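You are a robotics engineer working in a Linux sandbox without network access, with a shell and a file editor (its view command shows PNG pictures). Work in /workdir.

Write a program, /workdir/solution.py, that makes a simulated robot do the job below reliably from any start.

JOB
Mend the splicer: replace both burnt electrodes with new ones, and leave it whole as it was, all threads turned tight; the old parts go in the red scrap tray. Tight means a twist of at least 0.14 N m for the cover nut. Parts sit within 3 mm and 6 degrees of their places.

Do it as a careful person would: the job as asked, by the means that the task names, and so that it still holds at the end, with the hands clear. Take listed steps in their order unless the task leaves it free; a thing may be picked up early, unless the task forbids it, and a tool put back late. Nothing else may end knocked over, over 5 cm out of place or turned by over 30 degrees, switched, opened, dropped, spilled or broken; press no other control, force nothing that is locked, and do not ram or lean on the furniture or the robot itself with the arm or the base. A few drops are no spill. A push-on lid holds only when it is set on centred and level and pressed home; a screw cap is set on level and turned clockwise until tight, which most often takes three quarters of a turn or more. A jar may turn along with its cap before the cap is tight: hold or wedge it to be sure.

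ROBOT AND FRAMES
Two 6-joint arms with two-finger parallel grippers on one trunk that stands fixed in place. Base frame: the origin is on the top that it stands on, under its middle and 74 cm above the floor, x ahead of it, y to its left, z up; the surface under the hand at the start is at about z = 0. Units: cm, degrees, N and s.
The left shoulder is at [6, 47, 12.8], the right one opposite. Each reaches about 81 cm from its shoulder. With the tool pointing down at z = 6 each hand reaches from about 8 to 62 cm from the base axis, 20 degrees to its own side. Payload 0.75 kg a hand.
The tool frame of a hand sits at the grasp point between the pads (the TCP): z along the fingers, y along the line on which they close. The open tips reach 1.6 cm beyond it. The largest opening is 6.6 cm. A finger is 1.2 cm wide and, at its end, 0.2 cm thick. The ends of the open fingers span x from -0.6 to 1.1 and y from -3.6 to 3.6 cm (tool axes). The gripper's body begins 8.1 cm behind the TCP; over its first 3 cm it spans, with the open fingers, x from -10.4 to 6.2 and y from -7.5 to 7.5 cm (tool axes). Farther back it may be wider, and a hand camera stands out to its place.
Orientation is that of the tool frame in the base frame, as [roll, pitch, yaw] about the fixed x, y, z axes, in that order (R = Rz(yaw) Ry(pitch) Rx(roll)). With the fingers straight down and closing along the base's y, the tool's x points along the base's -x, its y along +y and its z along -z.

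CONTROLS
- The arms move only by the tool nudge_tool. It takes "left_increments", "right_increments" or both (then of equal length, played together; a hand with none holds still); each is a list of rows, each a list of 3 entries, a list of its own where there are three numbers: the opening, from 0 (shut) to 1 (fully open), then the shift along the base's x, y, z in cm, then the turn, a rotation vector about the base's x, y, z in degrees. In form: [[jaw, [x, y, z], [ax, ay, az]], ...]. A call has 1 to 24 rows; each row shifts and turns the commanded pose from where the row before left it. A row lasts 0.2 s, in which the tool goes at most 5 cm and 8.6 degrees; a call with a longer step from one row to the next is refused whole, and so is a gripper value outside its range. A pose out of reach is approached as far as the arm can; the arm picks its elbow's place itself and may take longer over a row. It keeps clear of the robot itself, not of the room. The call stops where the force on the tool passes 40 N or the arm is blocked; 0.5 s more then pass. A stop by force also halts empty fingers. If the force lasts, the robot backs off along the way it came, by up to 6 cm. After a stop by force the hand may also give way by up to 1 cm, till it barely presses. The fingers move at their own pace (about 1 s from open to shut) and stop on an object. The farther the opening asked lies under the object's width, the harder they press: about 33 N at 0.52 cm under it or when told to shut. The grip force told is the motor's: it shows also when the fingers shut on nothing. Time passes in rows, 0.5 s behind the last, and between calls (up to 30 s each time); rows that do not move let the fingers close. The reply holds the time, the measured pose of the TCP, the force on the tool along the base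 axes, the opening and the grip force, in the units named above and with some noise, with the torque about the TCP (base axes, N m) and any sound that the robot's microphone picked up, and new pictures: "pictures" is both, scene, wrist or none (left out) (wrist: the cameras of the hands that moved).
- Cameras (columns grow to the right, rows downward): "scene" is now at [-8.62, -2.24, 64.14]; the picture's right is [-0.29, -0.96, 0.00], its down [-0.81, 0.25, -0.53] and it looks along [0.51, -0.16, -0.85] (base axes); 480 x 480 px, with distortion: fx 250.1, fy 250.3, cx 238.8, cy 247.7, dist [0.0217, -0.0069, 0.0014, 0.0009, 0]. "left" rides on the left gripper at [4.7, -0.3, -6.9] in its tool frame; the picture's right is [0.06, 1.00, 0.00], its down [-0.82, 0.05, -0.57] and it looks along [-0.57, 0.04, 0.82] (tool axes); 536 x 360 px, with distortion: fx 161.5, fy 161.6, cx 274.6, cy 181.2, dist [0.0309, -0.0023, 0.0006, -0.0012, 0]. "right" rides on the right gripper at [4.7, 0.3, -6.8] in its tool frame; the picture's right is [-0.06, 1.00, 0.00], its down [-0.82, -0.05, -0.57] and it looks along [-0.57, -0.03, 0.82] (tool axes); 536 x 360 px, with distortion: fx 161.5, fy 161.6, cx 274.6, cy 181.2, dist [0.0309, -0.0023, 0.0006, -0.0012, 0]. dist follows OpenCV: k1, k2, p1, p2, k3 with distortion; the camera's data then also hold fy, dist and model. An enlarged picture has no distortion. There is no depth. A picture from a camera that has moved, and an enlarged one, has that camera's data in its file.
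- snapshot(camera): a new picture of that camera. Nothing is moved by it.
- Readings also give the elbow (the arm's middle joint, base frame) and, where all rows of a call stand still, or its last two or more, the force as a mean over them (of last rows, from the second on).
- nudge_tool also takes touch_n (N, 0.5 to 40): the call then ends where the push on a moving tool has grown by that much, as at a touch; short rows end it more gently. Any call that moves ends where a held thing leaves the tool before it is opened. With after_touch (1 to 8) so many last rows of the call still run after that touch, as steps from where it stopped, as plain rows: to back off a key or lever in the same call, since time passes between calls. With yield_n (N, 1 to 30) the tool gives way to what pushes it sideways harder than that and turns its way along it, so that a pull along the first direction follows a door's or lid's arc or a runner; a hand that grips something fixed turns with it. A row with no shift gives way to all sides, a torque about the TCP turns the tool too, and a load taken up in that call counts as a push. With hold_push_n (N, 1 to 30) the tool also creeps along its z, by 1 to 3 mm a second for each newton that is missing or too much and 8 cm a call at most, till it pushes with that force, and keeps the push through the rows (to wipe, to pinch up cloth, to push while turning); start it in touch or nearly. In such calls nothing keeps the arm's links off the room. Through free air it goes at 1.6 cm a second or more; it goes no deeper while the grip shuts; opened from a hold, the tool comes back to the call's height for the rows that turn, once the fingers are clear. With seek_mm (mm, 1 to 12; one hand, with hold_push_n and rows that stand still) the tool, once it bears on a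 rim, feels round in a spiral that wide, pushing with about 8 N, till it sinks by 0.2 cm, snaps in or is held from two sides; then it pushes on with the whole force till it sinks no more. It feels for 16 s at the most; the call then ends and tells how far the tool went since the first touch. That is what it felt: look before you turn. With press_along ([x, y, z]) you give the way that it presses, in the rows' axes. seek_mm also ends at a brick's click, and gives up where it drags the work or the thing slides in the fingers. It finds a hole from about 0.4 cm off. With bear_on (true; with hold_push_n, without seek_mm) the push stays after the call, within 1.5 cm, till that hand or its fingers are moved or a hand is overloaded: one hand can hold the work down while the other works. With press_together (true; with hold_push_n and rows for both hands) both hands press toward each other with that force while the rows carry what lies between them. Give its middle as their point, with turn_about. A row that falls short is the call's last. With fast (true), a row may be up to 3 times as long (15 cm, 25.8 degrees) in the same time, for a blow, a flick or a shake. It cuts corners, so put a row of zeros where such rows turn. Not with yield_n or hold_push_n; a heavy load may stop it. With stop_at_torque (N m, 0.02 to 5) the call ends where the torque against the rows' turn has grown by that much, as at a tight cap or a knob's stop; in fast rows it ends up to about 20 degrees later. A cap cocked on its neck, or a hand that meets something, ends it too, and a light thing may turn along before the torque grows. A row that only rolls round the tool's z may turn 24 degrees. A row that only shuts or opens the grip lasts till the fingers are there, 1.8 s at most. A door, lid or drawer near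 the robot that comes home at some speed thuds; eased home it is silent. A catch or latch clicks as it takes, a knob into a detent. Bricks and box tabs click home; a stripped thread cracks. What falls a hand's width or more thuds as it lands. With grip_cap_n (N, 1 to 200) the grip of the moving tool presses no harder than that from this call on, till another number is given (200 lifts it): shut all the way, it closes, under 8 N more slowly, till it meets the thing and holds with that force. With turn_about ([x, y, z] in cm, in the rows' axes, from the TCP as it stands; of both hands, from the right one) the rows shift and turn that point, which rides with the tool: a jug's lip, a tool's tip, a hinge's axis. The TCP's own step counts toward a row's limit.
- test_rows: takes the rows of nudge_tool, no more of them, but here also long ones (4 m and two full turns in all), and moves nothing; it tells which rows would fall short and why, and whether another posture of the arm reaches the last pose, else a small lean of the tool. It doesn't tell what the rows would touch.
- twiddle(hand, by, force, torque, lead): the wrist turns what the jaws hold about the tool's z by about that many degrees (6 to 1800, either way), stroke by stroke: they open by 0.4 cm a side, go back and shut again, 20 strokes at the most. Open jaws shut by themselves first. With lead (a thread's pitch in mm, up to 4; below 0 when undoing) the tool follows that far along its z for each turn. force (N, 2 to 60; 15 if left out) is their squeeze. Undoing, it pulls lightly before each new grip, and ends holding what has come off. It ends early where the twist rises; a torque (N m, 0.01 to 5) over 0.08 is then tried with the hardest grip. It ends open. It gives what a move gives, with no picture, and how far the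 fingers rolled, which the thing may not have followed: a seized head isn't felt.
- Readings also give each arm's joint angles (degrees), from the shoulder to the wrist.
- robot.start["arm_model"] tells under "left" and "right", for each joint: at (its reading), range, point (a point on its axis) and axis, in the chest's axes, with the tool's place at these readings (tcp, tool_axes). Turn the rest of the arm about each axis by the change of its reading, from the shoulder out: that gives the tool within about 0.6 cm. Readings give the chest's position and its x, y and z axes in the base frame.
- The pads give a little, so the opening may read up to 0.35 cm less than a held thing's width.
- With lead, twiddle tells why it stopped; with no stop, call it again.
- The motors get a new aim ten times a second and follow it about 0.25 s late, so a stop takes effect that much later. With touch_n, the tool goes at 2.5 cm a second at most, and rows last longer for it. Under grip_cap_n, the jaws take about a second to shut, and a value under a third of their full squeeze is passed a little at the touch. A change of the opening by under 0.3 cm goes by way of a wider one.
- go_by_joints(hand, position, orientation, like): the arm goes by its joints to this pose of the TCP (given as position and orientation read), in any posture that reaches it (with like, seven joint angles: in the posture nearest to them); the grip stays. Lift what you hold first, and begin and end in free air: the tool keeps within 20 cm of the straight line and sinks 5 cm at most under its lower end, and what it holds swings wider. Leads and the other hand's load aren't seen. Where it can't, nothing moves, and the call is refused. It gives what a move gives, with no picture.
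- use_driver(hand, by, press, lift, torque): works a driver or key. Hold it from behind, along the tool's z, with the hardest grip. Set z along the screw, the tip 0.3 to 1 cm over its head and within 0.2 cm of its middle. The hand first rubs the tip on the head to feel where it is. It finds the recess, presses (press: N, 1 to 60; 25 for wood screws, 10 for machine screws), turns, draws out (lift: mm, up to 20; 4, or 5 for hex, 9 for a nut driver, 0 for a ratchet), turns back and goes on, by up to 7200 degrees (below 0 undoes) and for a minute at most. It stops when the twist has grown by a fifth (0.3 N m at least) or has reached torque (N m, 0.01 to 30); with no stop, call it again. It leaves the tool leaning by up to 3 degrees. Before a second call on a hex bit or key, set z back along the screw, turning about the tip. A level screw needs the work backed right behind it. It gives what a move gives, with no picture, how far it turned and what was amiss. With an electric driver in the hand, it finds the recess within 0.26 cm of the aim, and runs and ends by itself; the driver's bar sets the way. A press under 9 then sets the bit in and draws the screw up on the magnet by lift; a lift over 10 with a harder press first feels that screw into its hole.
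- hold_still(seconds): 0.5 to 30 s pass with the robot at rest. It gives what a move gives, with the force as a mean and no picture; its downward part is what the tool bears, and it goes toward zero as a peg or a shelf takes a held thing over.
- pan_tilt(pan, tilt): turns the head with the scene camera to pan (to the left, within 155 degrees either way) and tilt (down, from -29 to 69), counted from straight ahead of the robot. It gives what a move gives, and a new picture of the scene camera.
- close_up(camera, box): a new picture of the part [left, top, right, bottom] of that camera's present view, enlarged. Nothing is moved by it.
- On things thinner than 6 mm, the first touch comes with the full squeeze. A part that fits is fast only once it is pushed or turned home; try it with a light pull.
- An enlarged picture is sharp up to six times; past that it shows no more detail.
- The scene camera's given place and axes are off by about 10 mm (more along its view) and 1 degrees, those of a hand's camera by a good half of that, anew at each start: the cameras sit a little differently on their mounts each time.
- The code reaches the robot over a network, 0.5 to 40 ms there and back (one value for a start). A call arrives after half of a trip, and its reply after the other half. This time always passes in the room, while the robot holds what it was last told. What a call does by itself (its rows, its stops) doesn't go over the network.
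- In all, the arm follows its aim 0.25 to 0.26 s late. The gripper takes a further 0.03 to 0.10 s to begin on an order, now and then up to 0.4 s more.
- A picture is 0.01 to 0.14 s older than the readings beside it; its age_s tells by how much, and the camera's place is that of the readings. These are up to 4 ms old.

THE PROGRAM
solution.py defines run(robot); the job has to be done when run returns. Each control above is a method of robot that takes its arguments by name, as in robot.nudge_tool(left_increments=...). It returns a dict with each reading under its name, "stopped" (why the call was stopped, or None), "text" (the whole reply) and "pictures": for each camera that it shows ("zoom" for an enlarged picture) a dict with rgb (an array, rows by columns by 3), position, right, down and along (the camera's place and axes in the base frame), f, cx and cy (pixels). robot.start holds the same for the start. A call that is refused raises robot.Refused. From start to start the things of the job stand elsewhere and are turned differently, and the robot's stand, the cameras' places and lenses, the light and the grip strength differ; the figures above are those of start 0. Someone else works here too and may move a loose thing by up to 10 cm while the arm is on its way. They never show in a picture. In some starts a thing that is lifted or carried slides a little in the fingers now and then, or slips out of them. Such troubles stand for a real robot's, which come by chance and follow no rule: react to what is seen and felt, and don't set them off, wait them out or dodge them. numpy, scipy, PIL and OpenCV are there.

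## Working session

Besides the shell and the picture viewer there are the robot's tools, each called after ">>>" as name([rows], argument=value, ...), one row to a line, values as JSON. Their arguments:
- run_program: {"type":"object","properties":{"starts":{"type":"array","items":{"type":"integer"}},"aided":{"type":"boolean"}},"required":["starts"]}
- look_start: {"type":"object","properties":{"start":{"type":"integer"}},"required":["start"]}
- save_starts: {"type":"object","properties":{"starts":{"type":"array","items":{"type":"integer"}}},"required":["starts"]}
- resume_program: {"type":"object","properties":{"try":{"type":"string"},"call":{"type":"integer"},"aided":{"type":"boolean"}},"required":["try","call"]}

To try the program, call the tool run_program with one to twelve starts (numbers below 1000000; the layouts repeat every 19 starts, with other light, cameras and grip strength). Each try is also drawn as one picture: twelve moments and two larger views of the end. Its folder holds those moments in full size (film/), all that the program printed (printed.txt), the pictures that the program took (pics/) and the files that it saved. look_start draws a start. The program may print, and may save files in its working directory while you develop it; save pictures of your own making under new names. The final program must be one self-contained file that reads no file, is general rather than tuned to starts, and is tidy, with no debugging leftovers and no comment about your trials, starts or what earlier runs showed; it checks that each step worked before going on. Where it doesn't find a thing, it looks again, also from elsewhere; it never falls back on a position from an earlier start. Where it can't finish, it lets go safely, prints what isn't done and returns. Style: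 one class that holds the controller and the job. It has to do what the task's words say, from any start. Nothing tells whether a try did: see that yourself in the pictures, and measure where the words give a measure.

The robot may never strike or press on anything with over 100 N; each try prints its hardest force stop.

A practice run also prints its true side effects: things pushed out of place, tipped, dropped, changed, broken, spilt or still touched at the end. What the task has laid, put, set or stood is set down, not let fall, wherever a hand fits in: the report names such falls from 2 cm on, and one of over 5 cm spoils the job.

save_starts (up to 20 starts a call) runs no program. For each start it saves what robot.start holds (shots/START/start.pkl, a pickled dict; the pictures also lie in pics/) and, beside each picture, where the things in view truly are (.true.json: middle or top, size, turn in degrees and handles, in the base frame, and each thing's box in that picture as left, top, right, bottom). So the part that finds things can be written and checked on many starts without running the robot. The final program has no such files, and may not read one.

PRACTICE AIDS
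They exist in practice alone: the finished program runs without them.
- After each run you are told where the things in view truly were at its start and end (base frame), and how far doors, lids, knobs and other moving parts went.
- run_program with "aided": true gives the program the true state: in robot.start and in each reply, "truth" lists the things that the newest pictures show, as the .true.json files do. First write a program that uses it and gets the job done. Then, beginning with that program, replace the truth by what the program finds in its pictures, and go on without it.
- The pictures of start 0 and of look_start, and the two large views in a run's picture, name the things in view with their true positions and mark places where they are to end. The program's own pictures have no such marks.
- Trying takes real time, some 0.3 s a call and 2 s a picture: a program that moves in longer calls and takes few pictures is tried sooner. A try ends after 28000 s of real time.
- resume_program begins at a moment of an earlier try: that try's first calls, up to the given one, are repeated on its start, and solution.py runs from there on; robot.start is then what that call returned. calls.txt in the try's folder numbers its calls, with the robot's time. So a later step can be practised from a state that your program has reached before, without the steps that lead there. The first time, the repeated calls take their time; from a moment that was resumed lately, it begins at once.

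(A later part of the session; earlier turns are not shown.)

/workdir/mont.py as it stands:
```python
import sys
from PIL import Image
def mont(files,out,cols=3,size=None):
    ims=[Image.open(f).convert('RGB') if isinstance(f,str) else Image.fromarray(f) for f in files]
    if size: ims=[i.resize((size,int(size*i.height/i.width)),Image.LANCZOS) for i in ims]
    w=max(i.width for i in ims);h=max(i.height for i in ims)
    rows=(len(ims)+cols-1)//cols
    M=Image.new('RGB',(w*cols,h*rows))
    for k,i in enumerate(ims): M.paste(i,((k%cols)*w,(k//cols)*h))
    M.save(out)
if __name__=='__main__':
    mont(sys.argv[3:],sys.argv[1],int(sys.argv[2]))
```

>>> resume_program(try="005_start0", call=23, aided=true)

```text
start 0: the program ran to its end; ended at 60 s after 32 calls; force stops 0; side effects: none; picture: runs/007_start0/film.png
truly, at the start (base frame, cm): splicer body middle [18.7, 2.2, 6.3], turned -89.0 degrees; new electrode middle [11.6, -15.7, 0.6], turned -150.0 degrees; new electrode middle [24.8, -9.0, 0.6], turned -50.0 degrees; wind hood middle [18.8, 2.2, 12.9], turned -89.0 degrees; red scrap tray top [19.5, -27.0, 0.4], turned -90.0 degrees; leaflet middle [39.8, -12.6, 13.3], turned -91.0 degrees; red scrap tray middle [19.5, -27.0, 1.3], turned -90.0 degrees; electrode holder middle [6.0, -23.5, 0.5], turned -90.0 degrees
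truly, at the end (base frame, cm): splicer body middle [18.7, 2.2, 6.3], turned -89.0 degrees; new electrode middle [11.6, -15.7, 0.6], turned -150.0 degrees; electrode cover middle [16.1, 2.2, 10.9], turned -89.0 degrees; new electrode middle [24.8, -9.0, 0.6], turned -50.0 degrees; electrode cover middle [21.5, 2.2, 10.9], turned -89.0 degrees; mirror bridge middle [18.8, 3.1, 12.2], turned -89.0 degrees; cover nut middle [16.1, 0.4, 12.6], turned -89.0 degrees; cover nut middle [21.5, 0.4, 12.6], turned -89.0 degrees; wind hood middle [18.4, 24.4, 2.9], turned -90.0 degrees; red scrap tray top [19.5, -27.0, 0.4], turned -90.0 degrees; red scrap tray middle [19.5, -27.0, 1.3], turned -90.0 degrees; leaflet middle [39.8, -12.6, 13.3], turned -91.0 degrees; electrode holder middle [6.0, -23.5, 0.5], turned -90.0 degrees
 35.1 [18.9, 2.15, 17.02] [-179.8, 0.3, 90.2] F [0.9, -3.5, 2.1] T [0.06, -0.07, 0.07] w 6.6 0.1 q [73.9, 21.7, 0.0, 71.1, 0.3, 87.0, -16.0] 
 37.9 [18.85, 2.23, 16.9] [-179.5, 0.1, 44.9] F [-0.3, 3.2, -0.5] T [0.21, 0.05, 0.02] w 6.6 0.2 q [73.9, 21.9, 0.0, 71.0, 0.3, 87.4, -61.3] 
 40.6 [18.78, 2.11, 16.91] [180.0, 0.3, 0.0] F [1.6, -6.7, 2.4] T [0.18, 0.15, 0.01] w 6.6 0.1 q [74.0, 21.9, 0.0, 71.0, 0.2, 87.2, -106.1] 
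 45.5 [18.79, 1.94, 16.57] [179.6, -0.5, 134.9] F [3.7, -11.0, 2.5] T [0.14, -0.04, 0.0] w 6.6 0.1 q [74.2, 22.8, 0.0, 70.3, -0.1, 87.7, 29.0] 
 48.1 [18.63, 2.23, 16.63] [179.2, 0.1, -179.9] F [0.1, -3.2, -3.7] T [-0.13, -0.13, 0.0] w 6.6 0.0 q [74.3, 22.2, 0.0, 71.1, -0.2, 87.5, 74.4] 
 52.0 [18.89, 1.92, 20.46] [-179.6, -0.6, 89.7] F [3.5, -12.6, 4.0] T [0.12, 0.11, -0.04] w 6.6 0.0 q [74.0, 23.1, 0.0, 62.4, 0.2, 95.3, -16.4] 
 55.3 [30.06, 28.22, 12.69] [-179.6, 0.5, 89.7] F [5.6, -5.6, 0.7] T [0.14, 0.04, 0.01] w 6.6 0.1 q [37.5, -6.6, 0.0, 117.3, 0.7, 69.3, -53.0] 
 56.0 [30.07, 28.25, 12.69] [-179.5, 0.7, 89.8] F [5.8, -4.1, -0.8] T [0.09, 0.0, 0.01] w 6.6 0.0 q [37.4, -6.6, 0.0, 117.3, 0.9, 69.3, -53.2] 
 57.5 [30.08, 28.24, 12.79] [-179.7, 0.8, 89.8] F [6.6, -4.9, 0.8] T [0.09, 0.25, 0.02] w 3.3 0.1 q [37.4, -6.8, 0.0, 117.4, 0.9, 69.2, -53.1] 
 58.9 [30.06, 28.25, 12.78] [-179.7, 0.8, 89.8] F [4.5, -3.4, -0.5] T [0.01, -0.07, -0.01] w 1.7 0.0 q [37.4, -6.8, 0.0, 117.4, 0.9, 69.2, -53.1] 
 60.2 [30.05, 28.25, 12.78] [-179.7, 0.8, 89.8] F [4.4, -3.1, 0.2] T [0.03, -0.03, -0.02] w 0.0 25.7 q [37.4, -6.9, 0.0, 117.4, 0.9, 69.2, -53.1]
```

```bash
cd /workdir/runs/007_start0; python3 ../../mont.py /tmp/a.png 3 v0.png v0z.png v1.png v2.png v3.png v4.png f100.png fz100.png fz50.png f0.png fz25.png fz0.png
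```

```text
(no output)
```

View /tmp/a.png

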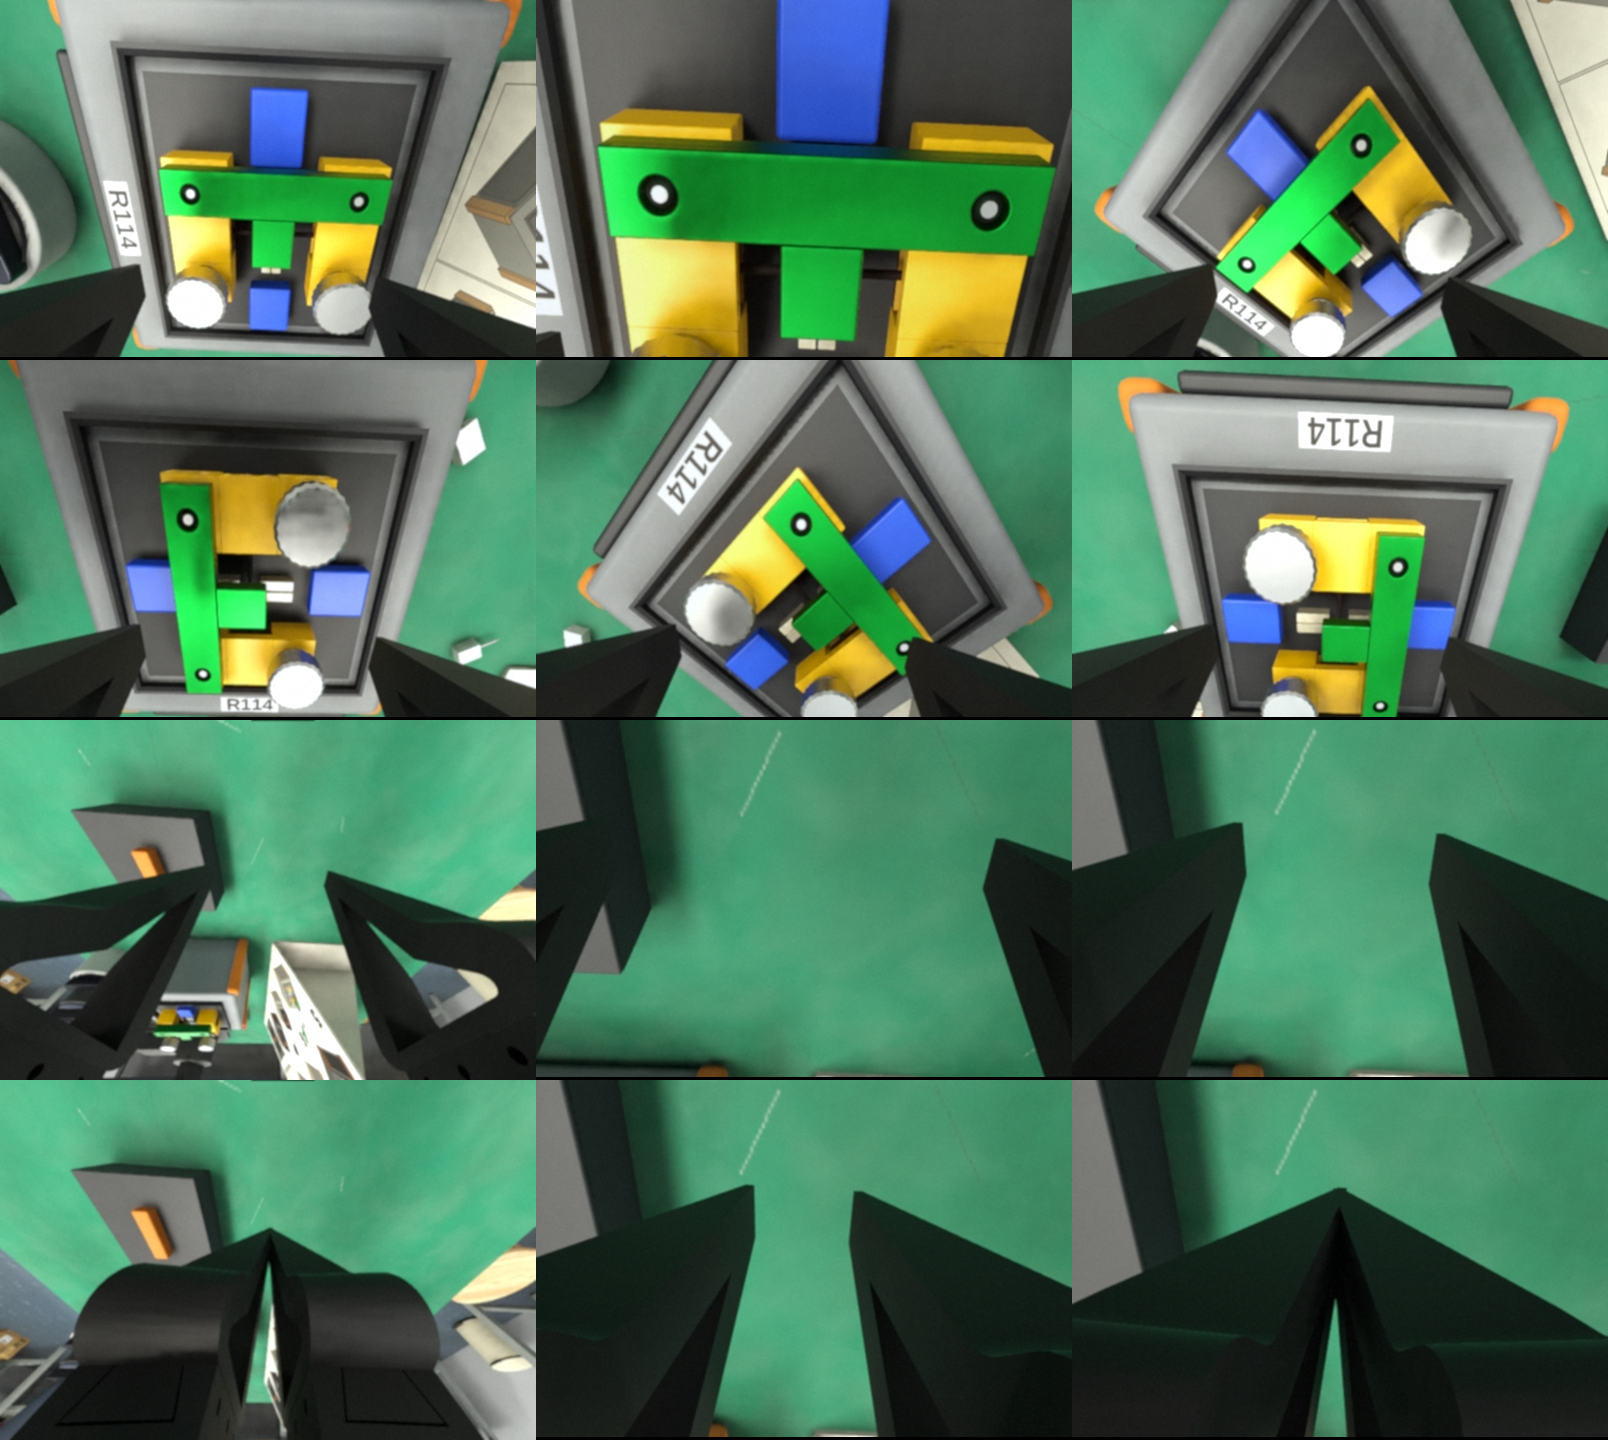

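```bash
cd /workdir/runs/007_start0; python3 - <<'E'
import cv2,pickle,numpy as np
def crop(f,x,y,w,h,k):
    im=cv2.imread(f)[y:y+h,x:x+w]; im=(255*(im/255.)**0.7).astype(np.uint8)
    im=cv2.resize(im,None,fx=k,fy=k,interpolation=cv2.INTER_CUBIC)
    for t in range((x//10+1)*10,x+w,10): cv2.putText(im,str(t),(int((t-x+.5)*k)-10,10),0,.33,(0,255,255)); cv2.line(im,(int((t-x+.5)*k),12),(int((t-x+.5)*k),18),(0,255,255))
    for t in range((y//10+1)*10,y+h,10): cv2.putText(im,str(t),(0,int((t-y+.5)*k)+4),0,.33,(0,255,255)); cv2.line(im,(22,int((t-y+.5)*k)),(28,int((t-y+.5)*k)),(0,255,255))
    return im
a=crop('v0.png',95,25,100,80,6);b=crop('v0.png',370,35,100,80,6)
c=crop('v4.png',85,90,100,80,6);d=crop('v2.png',55,40,100,80,6)
cv2.imwrite('/tmp/a.png',np.vstack([np.hstack([a,b]),np.hstack([c,d])]))
p=pickle.load(open('v0.pkl','rb'))['pic'];print({k:v for k,v in p.items() if k!='rgb'},p['rgb'].shape)
E
```

```text
{'position': array([18.61,  6.87, 23.79]), 'right': array([ 0.998 ,  0.0633, -0.0036]), 'down': array([ 0.0537, -0.8133,  0.5794]), 'along': array([ 0.0338, -0.5784, -0.8151]), 'f': 329.3, 'cx': 268.4, 'cy': 339.2, 'age_s': 0.028} (357, 536, 3)
```

View /tmp/a.png

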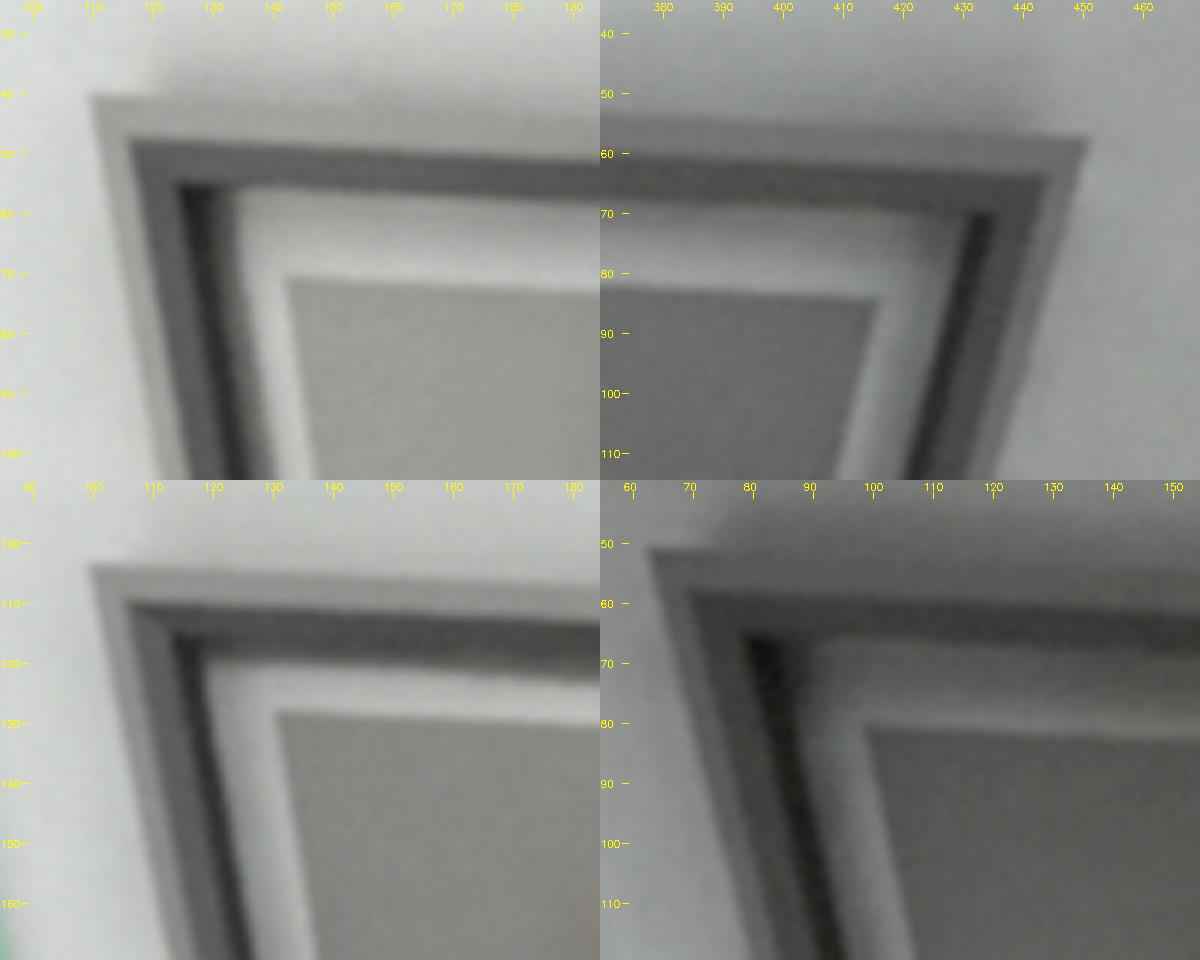

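```bash
cd /workdir/runs/007_start0; python3 - <<'E'
import cv2,pickle,numpy as np,sys
sys.path.insert(0,'/workdir')
from dev import *
def sil(f):
    D=pickle.load(open(f+'.pkl','rb'));im=D['pic']['rgb'].astype(np.float32)
    g=im[...,1]; k=4
    G=cv2.resize(g,None,fx=k,fy=k,interpolation=cv2.INTER_CUBIC)
    m=(G<88).astype(np.uint8)
    cs,_=cv2.findContours(m,cv2.RETR_LIST,cv2.CHAIN_APPROX_NONE)
    for c in cs:
        if len(c)>400: print(f,D['read']['left_gripper_width'],((cv2.approxPolyDP(c,4,True)[:,0]+.5)/k-.5).round(1).tolist())
    return D
for f in('fz100','fz50','fz25','fz0'): D=sil(f)
p=D['pic'];print({k:v for k,v in p.items() if k!='rgb'})
R=Rot.from_euler('xyz',D['read']['left_orientation'],degrees=True).as_matrix()
print(R.T@(p['position']-D['read']['left_position']),(R.T@np.c_[p['right'],p['down'],p['along']]).round(4).tolist())
for s in range(0,19,3):
    d=pickle.load(open(f'/workdir/shots/{s}/start.pkl','rb'))
    for h in('left','right'):
        p=d['pictures'][h];R=Rot.from_euler('xyz',d[h+'_orientation'],degrees=True).as_matrix()
        print(s,h,R.T@(p['position']-d[h+'_position']),(R.T@np.c_[p['right'],p['along']]).T.round(3).tolist(),p['f'],p['cx'],p['cy'],p['dist'],p['rgb'].shape)
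    p=d['pictures']['scene'];print(p['f'],p['cx'],p['cy'],p['dist'],p['rgb'].shape)
E
python3 ../../mont.py /tmp/a.png 2 f100.png f50.png f25.png f0.png
```

```text
fz100 6.6 [[460.1, 118.1], [446.9, 165.4], [447.1, 171.4], [507.6, 356.4], [535.4, 356.4], [535.4, 140.9], [470.6, 119.1]]
fz100 6.6 [[23.4, -0.4], [46.6, 98.9], [42.9, 100.9], [-0.4, 110.1], [-0.4, 356.4], [220.6, 356.4], [216.9, 351.4], [197.9, 341.4], [176.4, 335.9], [157.1, 336.4], [150.4, 333.9], [136.1, 333.4], [128.9, 334.6], [125.1, 333.4], [121.9, 334.9], [118.4, 333.1], [114.6, 335.1], [105.6, 334.1], [103.6, 331.6], [101.9, 334.1], [98.9, 334.1], [99.4, 332.1], [93.6, 332.1], [91.9, 333.6], [91.4, 330.6], [86.1, 330.9], [85.4, 333.1], [83.1, 331.6], [79.1, 333.1], [75.9, 331.6], [69.9, 334.1], [67.6, 331.9], [65.1, 333.1], [64.4, 330.6], [62.4, 332.6], [59.6, 330.9], [57.4, 333.1], [54.9, 330.4], [39.4, 330.4], [37.4, 328.6], [32.4, 332.1], [20.4, 330.1], [16.6, 331.6], [13.4, 330.1], [5.4, 330.9], [5.4, 326.6], [20.6, 288.1], [64.9, 187.4], [66.6, 185.9], [67.9, 187.6], [82.4, 250.4], [84.1, 252.1], [87.9, 247.6], [113.9, 190.4], [117.4, 186.1], [123.6, 183.1], [129.6, 175.9], [135.1, 172.9], [142.4, 159.4], [141.1, 157.6], [142.6, 141.4], [141.6, 130.1], [140.1, 128.1], [140.6, 116.1], [133.6, 75.9], [134.4, 70.4], [133.1, 69.4], [132.1, 58.9], [133.1, 55.9], [131.9, 55.4], [130.4, 35.9], [127.6, 24.4], [127.9, 17.1], [125.6, 11.1], [125.9, -0.4]]
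fz50 3.3 [[364.6, 113.9], [356.6, 163.6], [396.1, 356.4], [535.4, 356.4], [535.4, 180.1], [371.9, 113.6]]
fz50 3.3 [[23.4, -0.4], [54.6, 132.1], [51.9, 134.1], [-0.4, 149.4], [-0.4, 356.4], [217.9, 356.4], [218.4, 354.1], [216.1, 354.6], [215.6, 352.4], [213.1, 351.6], [213.1, 349.1], [211.4, 350.1], [199.6, 341.9], [184.9, 335.4], [160.1, 335.9], [149.9, 334.4], [149.1, 332.9], [145.1, 334.4], [136.1, 333.1], [128.4, 334.9], [122.4, 334.1], [127.6, 309.1], [172.9, 157.4], [173.4, 149.9], [169.4, 103.4], [160.9, 102.4], [140.9, 107.4], [137.1, 107.1], [136.1, 105.6], [130.9, 60.9], [128.1, 52.9], [127.6, 35.1], [121.6, -0.4]]
fz25 1.7 [[318.4, 111.4], [313.1, 165.9], [341.4, 356.4], [535.4, 356.4], [535.4, 207.4], [327.9, 112.1]]
fz25 1.7 [[24.1, -0.4], [60.1, 155.1], [-0.4, 176.6], [-0.4, 356.4], [217.9, 356.4], [217.9, 353.9], [210.4, 348.1], [190.9, 337.9], [179.9, 334.6], [178.1, 332.1], [217.9, 158.6], [216.9, 105.9], [207.1, 105.4], [155.9, 123.1], [139.4, 126.6], [137.9, 124.1], [137.6, 107.1], [135.6, 105.1], [129.9, 54.6], [127.6, 48.9], [127.4, 32.1], [125.1, 24.4], [125.9, 22.1], [124.4, 20.4], [122.4, -0.4]]
fz0 0.0 [[24.4, -0.4], [69.1, 191.1], [-0.4, 222.9], [-0.4, 356.4], [241.6, 356.4], [254.9, 264.1], [262.9, 221.6], [265.4, 229.9], [274.4, 356.4], [535.4, 356.4], [535.4, 255.9], [526.6, 252.1], [482.6, 225.1], [277.4, 113.1], [272.9, 108.1], [261.9, 108.6], [148.6, 157.9], [138.6, 160.1], [137.9, 156.9], [140.6, 139.4], [138.6, 128.1], [138.9, 118.9], [131.9, 75.9], [129.9, 50.9], [128.4, 48.1], [128.9, 40.4], [126.6, 33.6], [126.9, 25.1], [125.1, 22.1], [125.4, 16.6], [123.1, 8.9], [123.9, 4.9], [122.6, 1.9], [123.9, -0.4]]
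{'position': array([29.81, 33.07, 19.5 ]), 'right': array([ 1.  ,  0.06, -0.01]), 'down': array([ 0.05, -0.81,  0.59]), 'along': array([ 0.03, -0.59, -0.81]), 'f': 541.7, 'cx': 282.5, 'cy': 220.8, 'age_s': 0.015}
[ 4.72 -0.29 -6.79] [[0.0601, -0.8165, -0.5741], [0.9982, 0.049, 0.0347], [-0.0003, -0.5751, 0.818]]
0 left [ 4.72 -0.3  -6.78] [[0.06, 0.998, -0.0], [-0.574, 0.035, 0.818]] 161.5 274.6 181.2 [ 0.03 -0.    0.   -0.    0.  ] (360, 536, 3)
0 right [ 4.79  0.27 -6.85] [[-0.061, 0.998, -0.0], [-0.574, -0.035, 0.818]] 161.5 274.6 181.2 [ 0.03 -0.    0.   -0.    0.  ] (360, 536, 3)
250.1 238.8 247.7 [ 0.02 -0.01  0.    0.    0.  ] (480, 480, 3)
3 left [ 4.7  -0.29 -6.81] [[0.058, 0.998, -0.001], [-0.573, 0.034, 0.819]] 161.5 274.6 181.2 [ 0.03 -0.    0.   -0.    0.  ] (360, 536, 3)
3 right [ 4.64  0.26 -6.85] [[-0.062, 0.998, -0.0], [-0.573, -0.035, 0.819]] 161.5 274.6 181.2 [ 0.03 -0.    0.   -0.    0.  ] (360, 536, 3)
203.9 238.8 247.7 [ 0.02 -0.01  0.    0.    0.  ] (480, 480, 3)
6 left [ 4.69 -0.31 -6.76] [[0.061, 0.998, -0.003], [-0.575, 0.037, 0.817]] 161.5 274.6 181.2 [ 0.03 -0.    0.   -0.    0.  ] (360, 536, 3)
6 right [ 4.65  0.21 -6.81] [[-0.058, 0.998, -0.002], [-0.574, -0.032, 0.818]] 161.5 274.6 181.2 [ 0.03 -0.    0.   -0.    0.  ] (360, 536, 3)
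200.1 238.8 247.7 [ 0.02 -0.01  0.    0.    0.  ] (480, 480, 3)
9 left [ 4.7  -0.32 -6.77] [[0.06, 0.998, 0.001], [-0.574, 0.033, 0.818]] 161.5 274.6 181.2 [ 0.03 -0.    0.   -0.    0.  ] (360, 536, 3)
9 right [ 4.63  0.21 -6.66] [[-0.059, 0.998, 0.001], [-0.574, -0.034, 0.818]] 161.5 274.6 181.2 [ 0.03 -0.    0.   -0.    0.  ] (360, 536, 3)
200.2 238.8 247.7 [ 0.02 -0.01  0.    0.    0.  ] (480, 480, 3)
12 left [ 4.7  -0.26 -6.81] [[0.06, 0.998, -0.0], [-0.573, 0.035, 0.819]] 161.5 274.6 181.2 [ 0.03 -0.    0.   -0.    0.  ] (360, 536, 3)
12 right [ 4.73  0.33 -6.81] [[-0.059, 0.998, -0.0], [-0.574, -0.033, 0.818]] 161.5 274.6 181.2 [ 0.03 -0.    0.   -0.    0.  ] (360, 536, 3)
233.8 238.8 247.7 [ 0.02 -0.01  0.    0.    0.  ] (480, 480, 3)
15 left [ 4.7  -0.28 -6.78] [[0.059, 0.998, 0.001], [-0.573, 0.033, 0.819]] 161.5 274.6 181.2 [ 0.03 -0.    0.   -0.    0.  ] (360, 536, 3)
15 right [ 4.76  0.2  -6.83] [[-0.06, 0.998, 0.001], [-0.573, -0.036, 0.819]] 161.5 274.6 181.2 [ 0.03 -0.    0.   -0.    0.  ] (360, 536, 3)
235.3 238.8 247.7 [ 0.02 -0.01  0.    0.    0.  ] (480, 480, 3)
18 left [ 4.72 -0.3  -6.79] [[0.06, 0.998, -0.002], [-0.572, 0.036, 0.819]] 161.5 274.6 181.2 [ 0.03 -0.    0.   -0.    0.  ] (360, 536, 3)
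18 right [ 4.79  0.29 -6.84] [[-0.059, 0.998, 0.0], [-0.574, -0.034, 0.818]] 161.5 274.6 181.2 [ 0.03 -0.    0.   -0.    0.  ] (360, 536, 3)
198.9 238.8 247.7 [ 0.02 -0.01  0.    0.    0.  ] (480, 480, 3)
```

View /tmp/a.png

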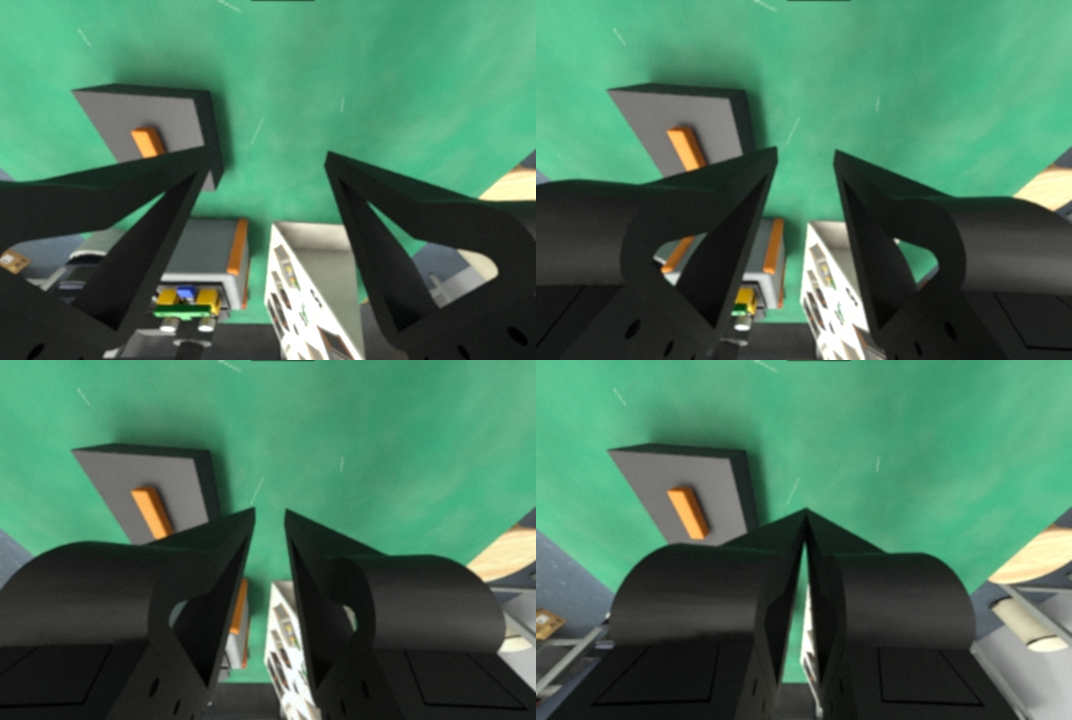

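```bash
cd /workdir; cat > vis.py <<'E'
from types import SimpleNamespace as NS
import cv2
import numpy as np
from scipy.spatial import ConvexHull
from scipy.spatial.transform import Rotation as Rot


def pose(p=(0, 0, 0), R=None):
    T = np.eye(4)
    T[:3, 3] = p
    if R is not None:
        T[:3, :3] = R
    return T


def turn(vector):
    return Rot.from_rotvec(vector).as_matrix()


def yawed(degrees):
    return turn([0, 0, np.radians(degrees)])


def inv(T):
    return pose(-T[:3, :3].T @ T[:3, 3], T[:3, :3].T)


def apply(T, P):
    return np.asarray(P, float) @ T[:3, :3].T + T[:3, 3]


def solid(points, colour, track=1.0):
    """A convex body: its corners, face planes, and the edges between its faces."""
    points = np.array(points, float)
    hull = ConvexHull(points)
    planes, face = [], []
    for eq in hull.equations:
        same = [k for k, p in enumerate(planes) if np.abs(p - eq).max() < 1e-4]
        face.append(same[0] if same else len(planes))
        if not same:
            planes.append(eq)
    edges = {tuple(sorted(np.delete(tri, k))) + tuple(sorted((face[t], face[n])))
             for t, tri in enumerate(hull.simplices) for k, n in enumerate(hull.neighbors[t])
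             if face[t] != face[n]}
    return NS(points=points, planes=np.array(planes), edges=np.array(sorted(edges)),
              colour=np.array(colour, float), track=track)


def box(x, y, z, colour, track=1.0):
    return solid([(a, b, c) for a in x for b in y for c in z], colour, track)


def lathe(x, y, rings, colour, track=1.0, sides=16):
    angles = np.arange(sides) * 2 * np.pi / sides
    return solid([(x + r * np.cos(a), y + r * np.sin(a), z) for r, z in rings for a in angles],
                 colour, track)


def features(rgb):
    """Log brightness and two hues that do not depend on the brightness."""
    r, g, b = np.moveaxis(np.asarray(rgb, np.float32), -1, 0)
    total = r + g + b + 45
    return np.stack([np.log(total), 3 * (r - g) / total, 3 * ((r + g) / 2 - b) / total], -1)


def make_view(pic):
    rgb = np.ascontiguousarray(pic['rgb']).astype(np.float32)
    axes = Rot.from_matrix(np.c_[pic['right'], pic['down'], pic['along']]).as_matrix()
    return NS(rgb=rgb, f=float(pic['f']), c=np.array([pic['cx'], pic['cy']], float),
              size=np.array(rgb.shape[1::-1]), T=pose(pic['position'], axes))


def project(view, P):
    return view.c + view.f * P[..., :2] / np.maximum(P[..., 2:], 0.1)


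def rays(view, uv):
    uv = np.asarray(uv, float)
    return np.concatenate([(uv - view.c) / view.f, np.ones(uv.shape[:-1] + (1,))], -1)


def sample(image, uv):
    uv = np.ascontiguousarray(uv, np.float32)
    return cv2.remap(image, uv[..., 0], uv[..., 1], cv2.INTER_LINEAR, borderMode=cv2.BORDER_REPLICATE)


def cast(scene, directions):
    """Depth, body and height of the face normal where rays from the camera meet the scene."""
    bodies = [(s, T) for model, T in scene for s in model]
    depth = np.full(len(directions), np.inf)
    index = np.full(len(directions), -1)
    up = np.ones(len(directions))
    for k, (s, T) in enumerate(bodies):
        normals = s.planes[:, :3] @ T[:3, :3].T
        rate = directions @ normals.T
        t = (normals @ T[:3, 3] - s.planes[:, 3]) / np.where(np.abs(rate) < 1e-9, 1e-9, rate)
        entering = np.where(rate < 0, t, -np.inf)
        near, far = entering.max(1), np.where(rate >= 0, t, np.inf).min(1)
        hit = (near < far) & (near > 0) & (near < depth)
        depth[hit], index[hit] = near[hit], k
        up[hit] = s.planes[entering[hit].argmax(1), 2]
    return depth, index, up, [s for s, _ in bodies]


def outline(view, model, T, others, backdrop, gap=5.0):
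    """Points on the model's visible edges, with the change of colour expected across each."""
    eye = inv(T)[:3, 3]
    ends, weight, ident = [], [], []
    for k, s in enumerate(model):
        if not s.track:
            continue
        front = s.planes[:, :3] @ eye + s.planes[:, 3] > 0
        a, b = s.edges[:, 2], s.edges[:, 3]
        sharp = (s.planes[a, :3] * s.planes[b, :3]).sum(1) < 0.6
        for i, j in s.edges[(front[a] != front[b]) | (front[a] & sharp), :2]:
            ends.append(s.points[[i, j]])
            weight.append(s.track)
            ident.append((k, i, j))
    ends = np.array(ends)
    seen = apply(T, ends)
    length = np.linalg.norm(np.diff(project(view, seen), axis=1)[:, 0], axis=1)
    count = np.where(seen[..., 2].min(1) > 0.5, np.clip(np.round(length / gap), length > 2, 120), 0).astype(int)
    edge = np.repeat(np.arange(len(ends)), count)
    along = np.concatenate([(np.arange(n) + 0.5) / max(n, 1) for n in count])
    P = ends[edge, 0] + along[:, None] * (ends[edge, 1] - ends[edge, 0])
    Q = apply(T, P)
    uv = project(view, Q)
    tangent = project(view, seen[edge, 1]) - project(view, seen[edge, 0])
    normal = tangent[:, ::-1] * [1, -1] / np.linalg.norm(tangent, axis=1, keepdims=True)
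    keep = ((uv > 4) & (uv < view.size - 5)).all(1)
    P, Q, uv, normal, edge, along = (x[keep] for x in (P, Q, uv, normal, edge, along))
    probes = uv + np.array([-2.2, -0.6, 0.6, 2.2])[:, None, None] * normal
    depth, index, up, bodies = cast([(model, T)] + list(others), rays(view, probes).reshape(-1, 3))
    depth, index, up = (x.reshape(4, -1) for x in (depth, index, up))
    colours = np.array([s.colour for s in bodies] + [backdrop], float)[index]
    shaded = features(colours * (0.55 + 0.45 * np.clip(up, 0, 1))[..., None])
    change = shaded[2] - shaded[1]
    hue = np.linalg.norm(change[:, 1:], axis=1)
    scale = np.where(hue > 0.4, 0.3, 1.0)
    change[:, 0] *= scale
    strength = np.linalg.norm(change, axis=1)
    plain = np.maximum(np.abs(shaded[0] - shaded[1]).max(1), np.abs(shaded[3] - shaded[2]).max(1)) < 0.25
    own = np.array(ident, int).reshape(-1, 3)[edge]
    keep = ((depth[1:3] > Q[:, 2] - 0.25).all(0) & (index[1:3] == own[:, 0]).any(0) & plain & (strength > 0.2))
    alike = (colours[1] == colours[2]).all(1)
    weight = np.array(weight)[edge] * np.where(alike, 0.35, 1.0)
    direction = change / np.maximum(strength, 1e-6)[:, None]
    direction[:, 0] *= scale
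    return NS(P=P[keep], normal=normal[keep], direction=direction[keep], strength=strength[keep],
              weight=weight[keep], own=own[keep], along=along[keep])


def agreement(edges, change):
    """How well measured changes of colour (one row for each edge point) match the expected ones."""
    got = (change * edges.direction[:, None]).sum(-1) / np.minimum(edges.strength, 1.0)[:, None]
    return np.clip(2.2 * got, -0.3, 1.0)


def find_steps(view, edges, uv, reach):
    """Along each edge normal: the places of colour steps and how well each matches."""
    offsets = np.arange(-reach - 3, reach + 3.01, 0.5)
    line = uv[:, None] + offsets[None, :, None] * edges.normal[:, None]
    side = edges.normal[:, None, ::-1] * [1, -1]
    profile = sum(sample(view.rgb, line + k * side) for k in (-1.5, -0.5, 0.5, 1.5)) / 4
    slope = np.linalg.norm(profile[:, 4:] + profile[:, 3:-1] - profile[:, 1:-3] - profile[:, :-4], axis=2)
    left, mid, right = slope[:, 3:-5], slope[:, 4:-4], slope[:, 5:-3]
    feat = features(profile)
    match = agreement(edges, feat[:, 11:-1] - feat[:, 1:-11])
    match = np.where((mid >= left) & (mid > right) & (match > 0.2), match, 0)
    shift = 0.25 * (left - right) / np.minimum(left - 2 * mid + right, -1e-6)
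    return offsets[6:-6] + np.clip(shift, -0.25, 0.25), match


def moved(T, pivot, delta):
    """T shifted by delta[:3] and turned by delta[3:] about the pivot, all in its own axes."""
    R = turn(delta[3:])
    return T @ pose(delta[:3] + pivot - R @ pivot, R)


def refine(view, edges, T, prior, pivot, spread, reach):
    """Robust least squares of the edge points onto the colour steps, under a prior on the pose."""
    uv = project(view, apply(T, edges.P))
    places, match = find_steps(view, edges, uv, reach)
    rows = np.arange(len(uv))
    for width in np.geomspace(max(reach / 2, 1.0), 0.8, 6):
        Q = apply(T, edges.P)
        now = ((project(view, Q) - uv) * edges.normal).sum(1)
        merit = match / (1 + ((places - now[:, None]) / width) ** 2)
        best = merit.argmax(1)
        error = places[rows, best] - now
        w = edges.weight * match[rows, best] / (1 + (error / width) ** 2) ** 2
        pull = np.c_[edges.normal, -(edges.normal * Q[:, :2]).sum(1) / Q[:, 2]] * (view.f / Q[:, 2:])
        pull = pull @ T[:3, :3]
        J = np.c_[pull, np.cross(edges.P - pivot, pull)]
        D = inv(prior) @ T
        off = np.r_[apply(D, pivot) - pivot, Rot.from_matrix(D[:3, :3]).as_rotvec()]
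        info = (J.T * w) @ J / (2 * width ** 2) + spread
        T = moved(T, pivot, np.linalg.solve(info, (J.T * w) @ error / (2 * width ** 2) - spread @ off))
    good = (match[rows, best] > 0) & (np.abs(error) < 1.3)
    return NS(T=T, quality=float(edges.weight @ good / edges.weight.sum()), info=info, edges=edges, good=good,
              found=uv + places[rows, best][:, None] * edges.normal, doubt=float(off @ spread @ off))


def search(view, edges, T, pivot, sigma, rng):
    """A few poses around T at which the edge points meet the expected colours best."""
    pick = rng.permutation(len(edges.P))[:220]
    few = NS(**{k: v[pick] for k, v in vars(edges).items()})
    pixels = view.f / apply(T, few.P)[:, 2].mean()
    centres, scale = np.zeros((1, 6)), 1.0
    for _ in range(3):
        blur = float(np.clip(0.25 * scale * pixels * sigma[:3].max(), 1.2, 5.0))
        feat = features(cv2.GaussianBlur(view.rgb, (0, 0), 0.6 * blur))
        deltas = centres[rng.integers(len(centres), size=1200)] + 1.3 * scale * sigma * rng.normal(size=(1200, 6))
        deltas[:len(centres)] = centres
        P = np.einsum('hij,nj->nhi', turn(deltas[:, 3:]), few.P - pivot) + pivot + deltas[:, :3]
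        uv = project(view, apply(T, P))
        step = (1 + blur) * few.normal[:, None]
        score = few.weight @ agreement(few, sample(feat, uv + step) - sample(feat, uv - step)) / few.weight.sum()
        score -= 0.004 * ((deltas / sigma) ** 2).sum(1)
        centres, scale = deltas[np.argsort(-score)[:12]], 0.4 * scale
    return [moved(T, pivot, delta) for delta in centres[[0, 4, 9]]]


def fit(view, model, prior, others, sigma, backdrop, pivot=(0, 0, 0)):
    """The model's pose in the camera frame; sigma is the prior's spread (cm, degrees) in the model's axes."""
    sigma = np.r_[sigma[:3], np.radians(sigma[3:])]
    pivot, spread = np.array(pivot, float), np.diag(sigma ** -2.0)
    failed = NS(T=prior, quality=0.0, info=spread, doubt=0.0, edges=None)
    edges = outline(view, model, prior, others, backdrop)
    if len(edges.P) < 12:
        return failed
    starts = [prior] + search(view, edges, prior, pivot, sigma, np.random.default_rng(0))
    result = max((refine(view, edges, T, prior, pivot, spread, 6) for T in starts),
                 key=lambda r: r.quality - 0.004 * r.doubt)
    for reach in (5, 3):
        edges = outline(view, model, result.T, others, backdrop, 4.0)
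        if len(edges.P) < 12:
            return failed
        result = refine(view, edges, result.T, prior, pivot, spread, reach)
    return result
E
cat > models.py <<'E'
from vis import *
GREY,DARK,PLATE,BLUE,BRASS,GREEN=(160,163,165),(62,62,64),(88,88,88),(55,90,210),(235,190,50),(20,160,50)
STEEL,BLACK,MAT,ORANGE,WHITE=(185,185,185),(30,32,30),(65,160,115),(230,130,50),(235,235,230)
D=dict(rx=5.6,ry=5.2,rh=0.6,px=4.9,py=4.5,b0=2.0,b1=4.2,bw=0.85,bh=0.8,cx=2.65,cw=1.1,ch=1.7,
 gx0=-2.5,gx1=-1.1,gy=3.6,gh=1.0,gs=0.6,gw=0.6,gsh=0.8,gs0=0.2,nr=1.1,nh=1.8,
 tw=0.48,ti=0.03,to=0.17,fn=1.5,ff=-1.0,fi=0.3,fo=2.6)
def splicer(d=D):
    d=NS(**d)
    m=[box((-7,7),(-7,7),(-10,0),GREY,0),box((-d.px,d.px),(-d.py,d.py),(0,0.02),PLATE)]
    for s in(-1,1):
        m.append(box((s*d.b0,s*d.b1),(-d.bw,d.bw),(0,d.bh),BLUE))
        m.append(box((s*(d.rx-.35),s*d.rx),(-d.ry,d.ry),(0,d.rh),DARK))
        m.append(box((-d.rx,d.rx),(s*(d.ry-.35),s*d.ry),(0,d.rh),DARK))
    return m
def cover(d=D,y=0):
    d=NS(**d); return [box((-d.cx,d.cx),(y-d.cw,y+d.cw),(0,d.ch),BRASS)]
def bridge(d=D,z=0):
    d=NS(**d); return [box((d.gx0,d.gx1),(-d.gy,d.gy),(z,z+d.gh),GREEN),box((d.gx1,d.gs),(-d.gw,d.gw),(z+d.gs0,z+d.gsh),GREEN)]
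def nut(d=D,x=0,y=0,z=0,track=1):
    d=NS(**d); return [lathe(x,y,[(d.nr,z),(d.nr,z+d.nh)],STEEL,track)]
def fingers(width,d=D):
    d=NS(**d); g=width/2
    return [solid([(x,s*(g+y),1.6) for x in(-d.tw,d.tw) for y in(d.ti,d.to)]+[(x,s*(g+y),-1.4) for x in(d.ff,d.fn) for y in(d.fi,d.fo)],BLACK) for s in(-1,1)]
E
cat > dbg.py <<'E'
from models import *
import pickle
np.set_printoptions(precision=2,suppress=True,linewidth=200)
def load(f,h='left'):
    D=pickle.load(open(f+'.pkl','rb')); v=make_view(D['pic']); r=D['read']
    v.tool=pose(r[h+'_position'],Rot.from_euler('xyz',r[h+'_orientation'],degrees=True).as_matrix())
    v.width=r[h+'_gripper_width']; v.read=r; v.truth=D['truth']; return v
def draw(v,res,k=2,im=None):
    if im is None: im=cv2.resize(v.rgb.astype(np.uint8),None,fx=k,fy=k,interpolation=cv2.INTER_CUBIC)
    if res.edges is not None:
        uv=project(v,apply(res.T,res.edges.P))
        for p,g in zip(uv,res.good): cv2.circle(im,tuple(int(a*8) for a in (p+.5)*k-.5),9,(0,255,255) if g else (255,0,0),-1,16,3)
    return im
def wire(v,model,T,k=2,im=None,col=(255,0,255)):
    if im is None: im=cv2.resize(v.rgb.astype(np.uint8),None,fx=k,fy=k,interpolation=cv2.INTER_CUBIC)
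    for s in model:
        uv=(project(v,apply(T,s.points))+.5)*k-.5
        for i,j,_,_ in s.edges: cv2.line(im,tuple(int(a*8) for a in uv[i]),tuple(int(a*8) for a in uv[j]),col,1,16,3)
    return im
def six(T): return np.r_[T[:3,3],Rot.from_matrix(T[:3,:3]).as_rotvec(degrees=True)]
def shape_fit(items,d,names,damp=0.02):
    "items: (view, builder(d), result); adjusts the named sizes together with all poses"
    from scipy.optimize import least_squares
    def pts(b,dd,e):
        m=b(dd); return np.array([m[k].points[i]+(m[k].points[j]-m[k].points[i])*a for (k,i,j),a in zip(e.own,e.along)])
    pre=[]
    for v,b,r in items:
        P0=pts(b,d,r.edges); pre.append((P0,np.array([(pts(b,{**d,n:d[n]+.01},r.edges)-P0)/.01 for n in names])))
    def res(x):
        out=[x[:len(names)]*damp*10]
        for k,((v,b,r),(P0,G)) in enumerate(zip(items,pre)):
            dl=x[len(names)+6*k:][:6]
            T=moved(r.T,np.zeros(3),dl); P=P0+np.tensordot(x[:len(names)],G,1)
            e=((project(v,apply(T,P))-r.found)*r.edges.normal).sum(1)
            out.append((e*np.sqrt(r.edges.weight))[r.use]); out.append(dl*getattr(r,'hold',0.01))
        return np.concatenate(out)
    s=least_squares(res,np.zeros(len(names)+6*len(items)),loss='soft_l1',f_scale=0.5)
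    for k,(v,b,r) in enumerate(items): r.T=moved(r.T,np.zeros(3),s.x[len(names)+6*k:][:6])
    return {**d,**{n:round(float(d[n]+x),3) for n,x in zip(names,s.x)}},np.median(np.abs(s.fun))
E
cat > t1.py <<'E'
from dbg import *
from mont import mont
import time
S=pose([18.8,2.2,10],yawed(-89))
def full(d): return splicer(d)+cover(d,2.7)+cover(d,-2.7)+bridge(d,1.7)+nut(d,1.8,2.7,1.7)+nut(d,1.8,-2.7,1.7)
ims=[]
for n in('v0','v1','v2','v3','v4','v5'):
    v=load('runs/007_start0/'+n)
    F=(fingers(v.width),inv(v.T)@v.tool@pose([.42,-.33,.38]))
    t=time.time()
    r=fit(v,full(D),inv(v.T)@S,[F],[.7,.7,.7,3,3,3],MAT,[0,0,3])
    print(n,r.quality,len(r.good),six(inv(S)@v.T@r.T),time.time()-t)
    ims.append(wire(v,*F,k=1.2,im=draw(v,r,1.2)))
mont(ims,'/tmp/a.png',3)
E
python3 t1.py
```

```text
v0 0.7430447870108549 1316 [-0.53  0.21 -0.19  0.52  1.59  0.29] 0.4299435615539551
v1 0.7089005235602095 1252 [-0.73  0.42 -0.16  1.13  1.56  0.36] 0.31749653816223145
v2 0.7417983596719347 1213 [-0.72  0.69 -0.15  1.2   1.48  0.37] 0.3195061683654785
v3 0.7285127448915105 1121 [-0.25  0.19 -0.16  0.91  1.16  0.35] 0.30365800857543945
v4 0.6797218331965038 1205 [-0.07  0.38 -0.15  1.38  0.81  0.34] 0.26853370666503906
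v5 0.8336680389597352 1187 [-0.63  0.29 -0.21  0.48  1.49  0.58] 0.2605109214782715
```

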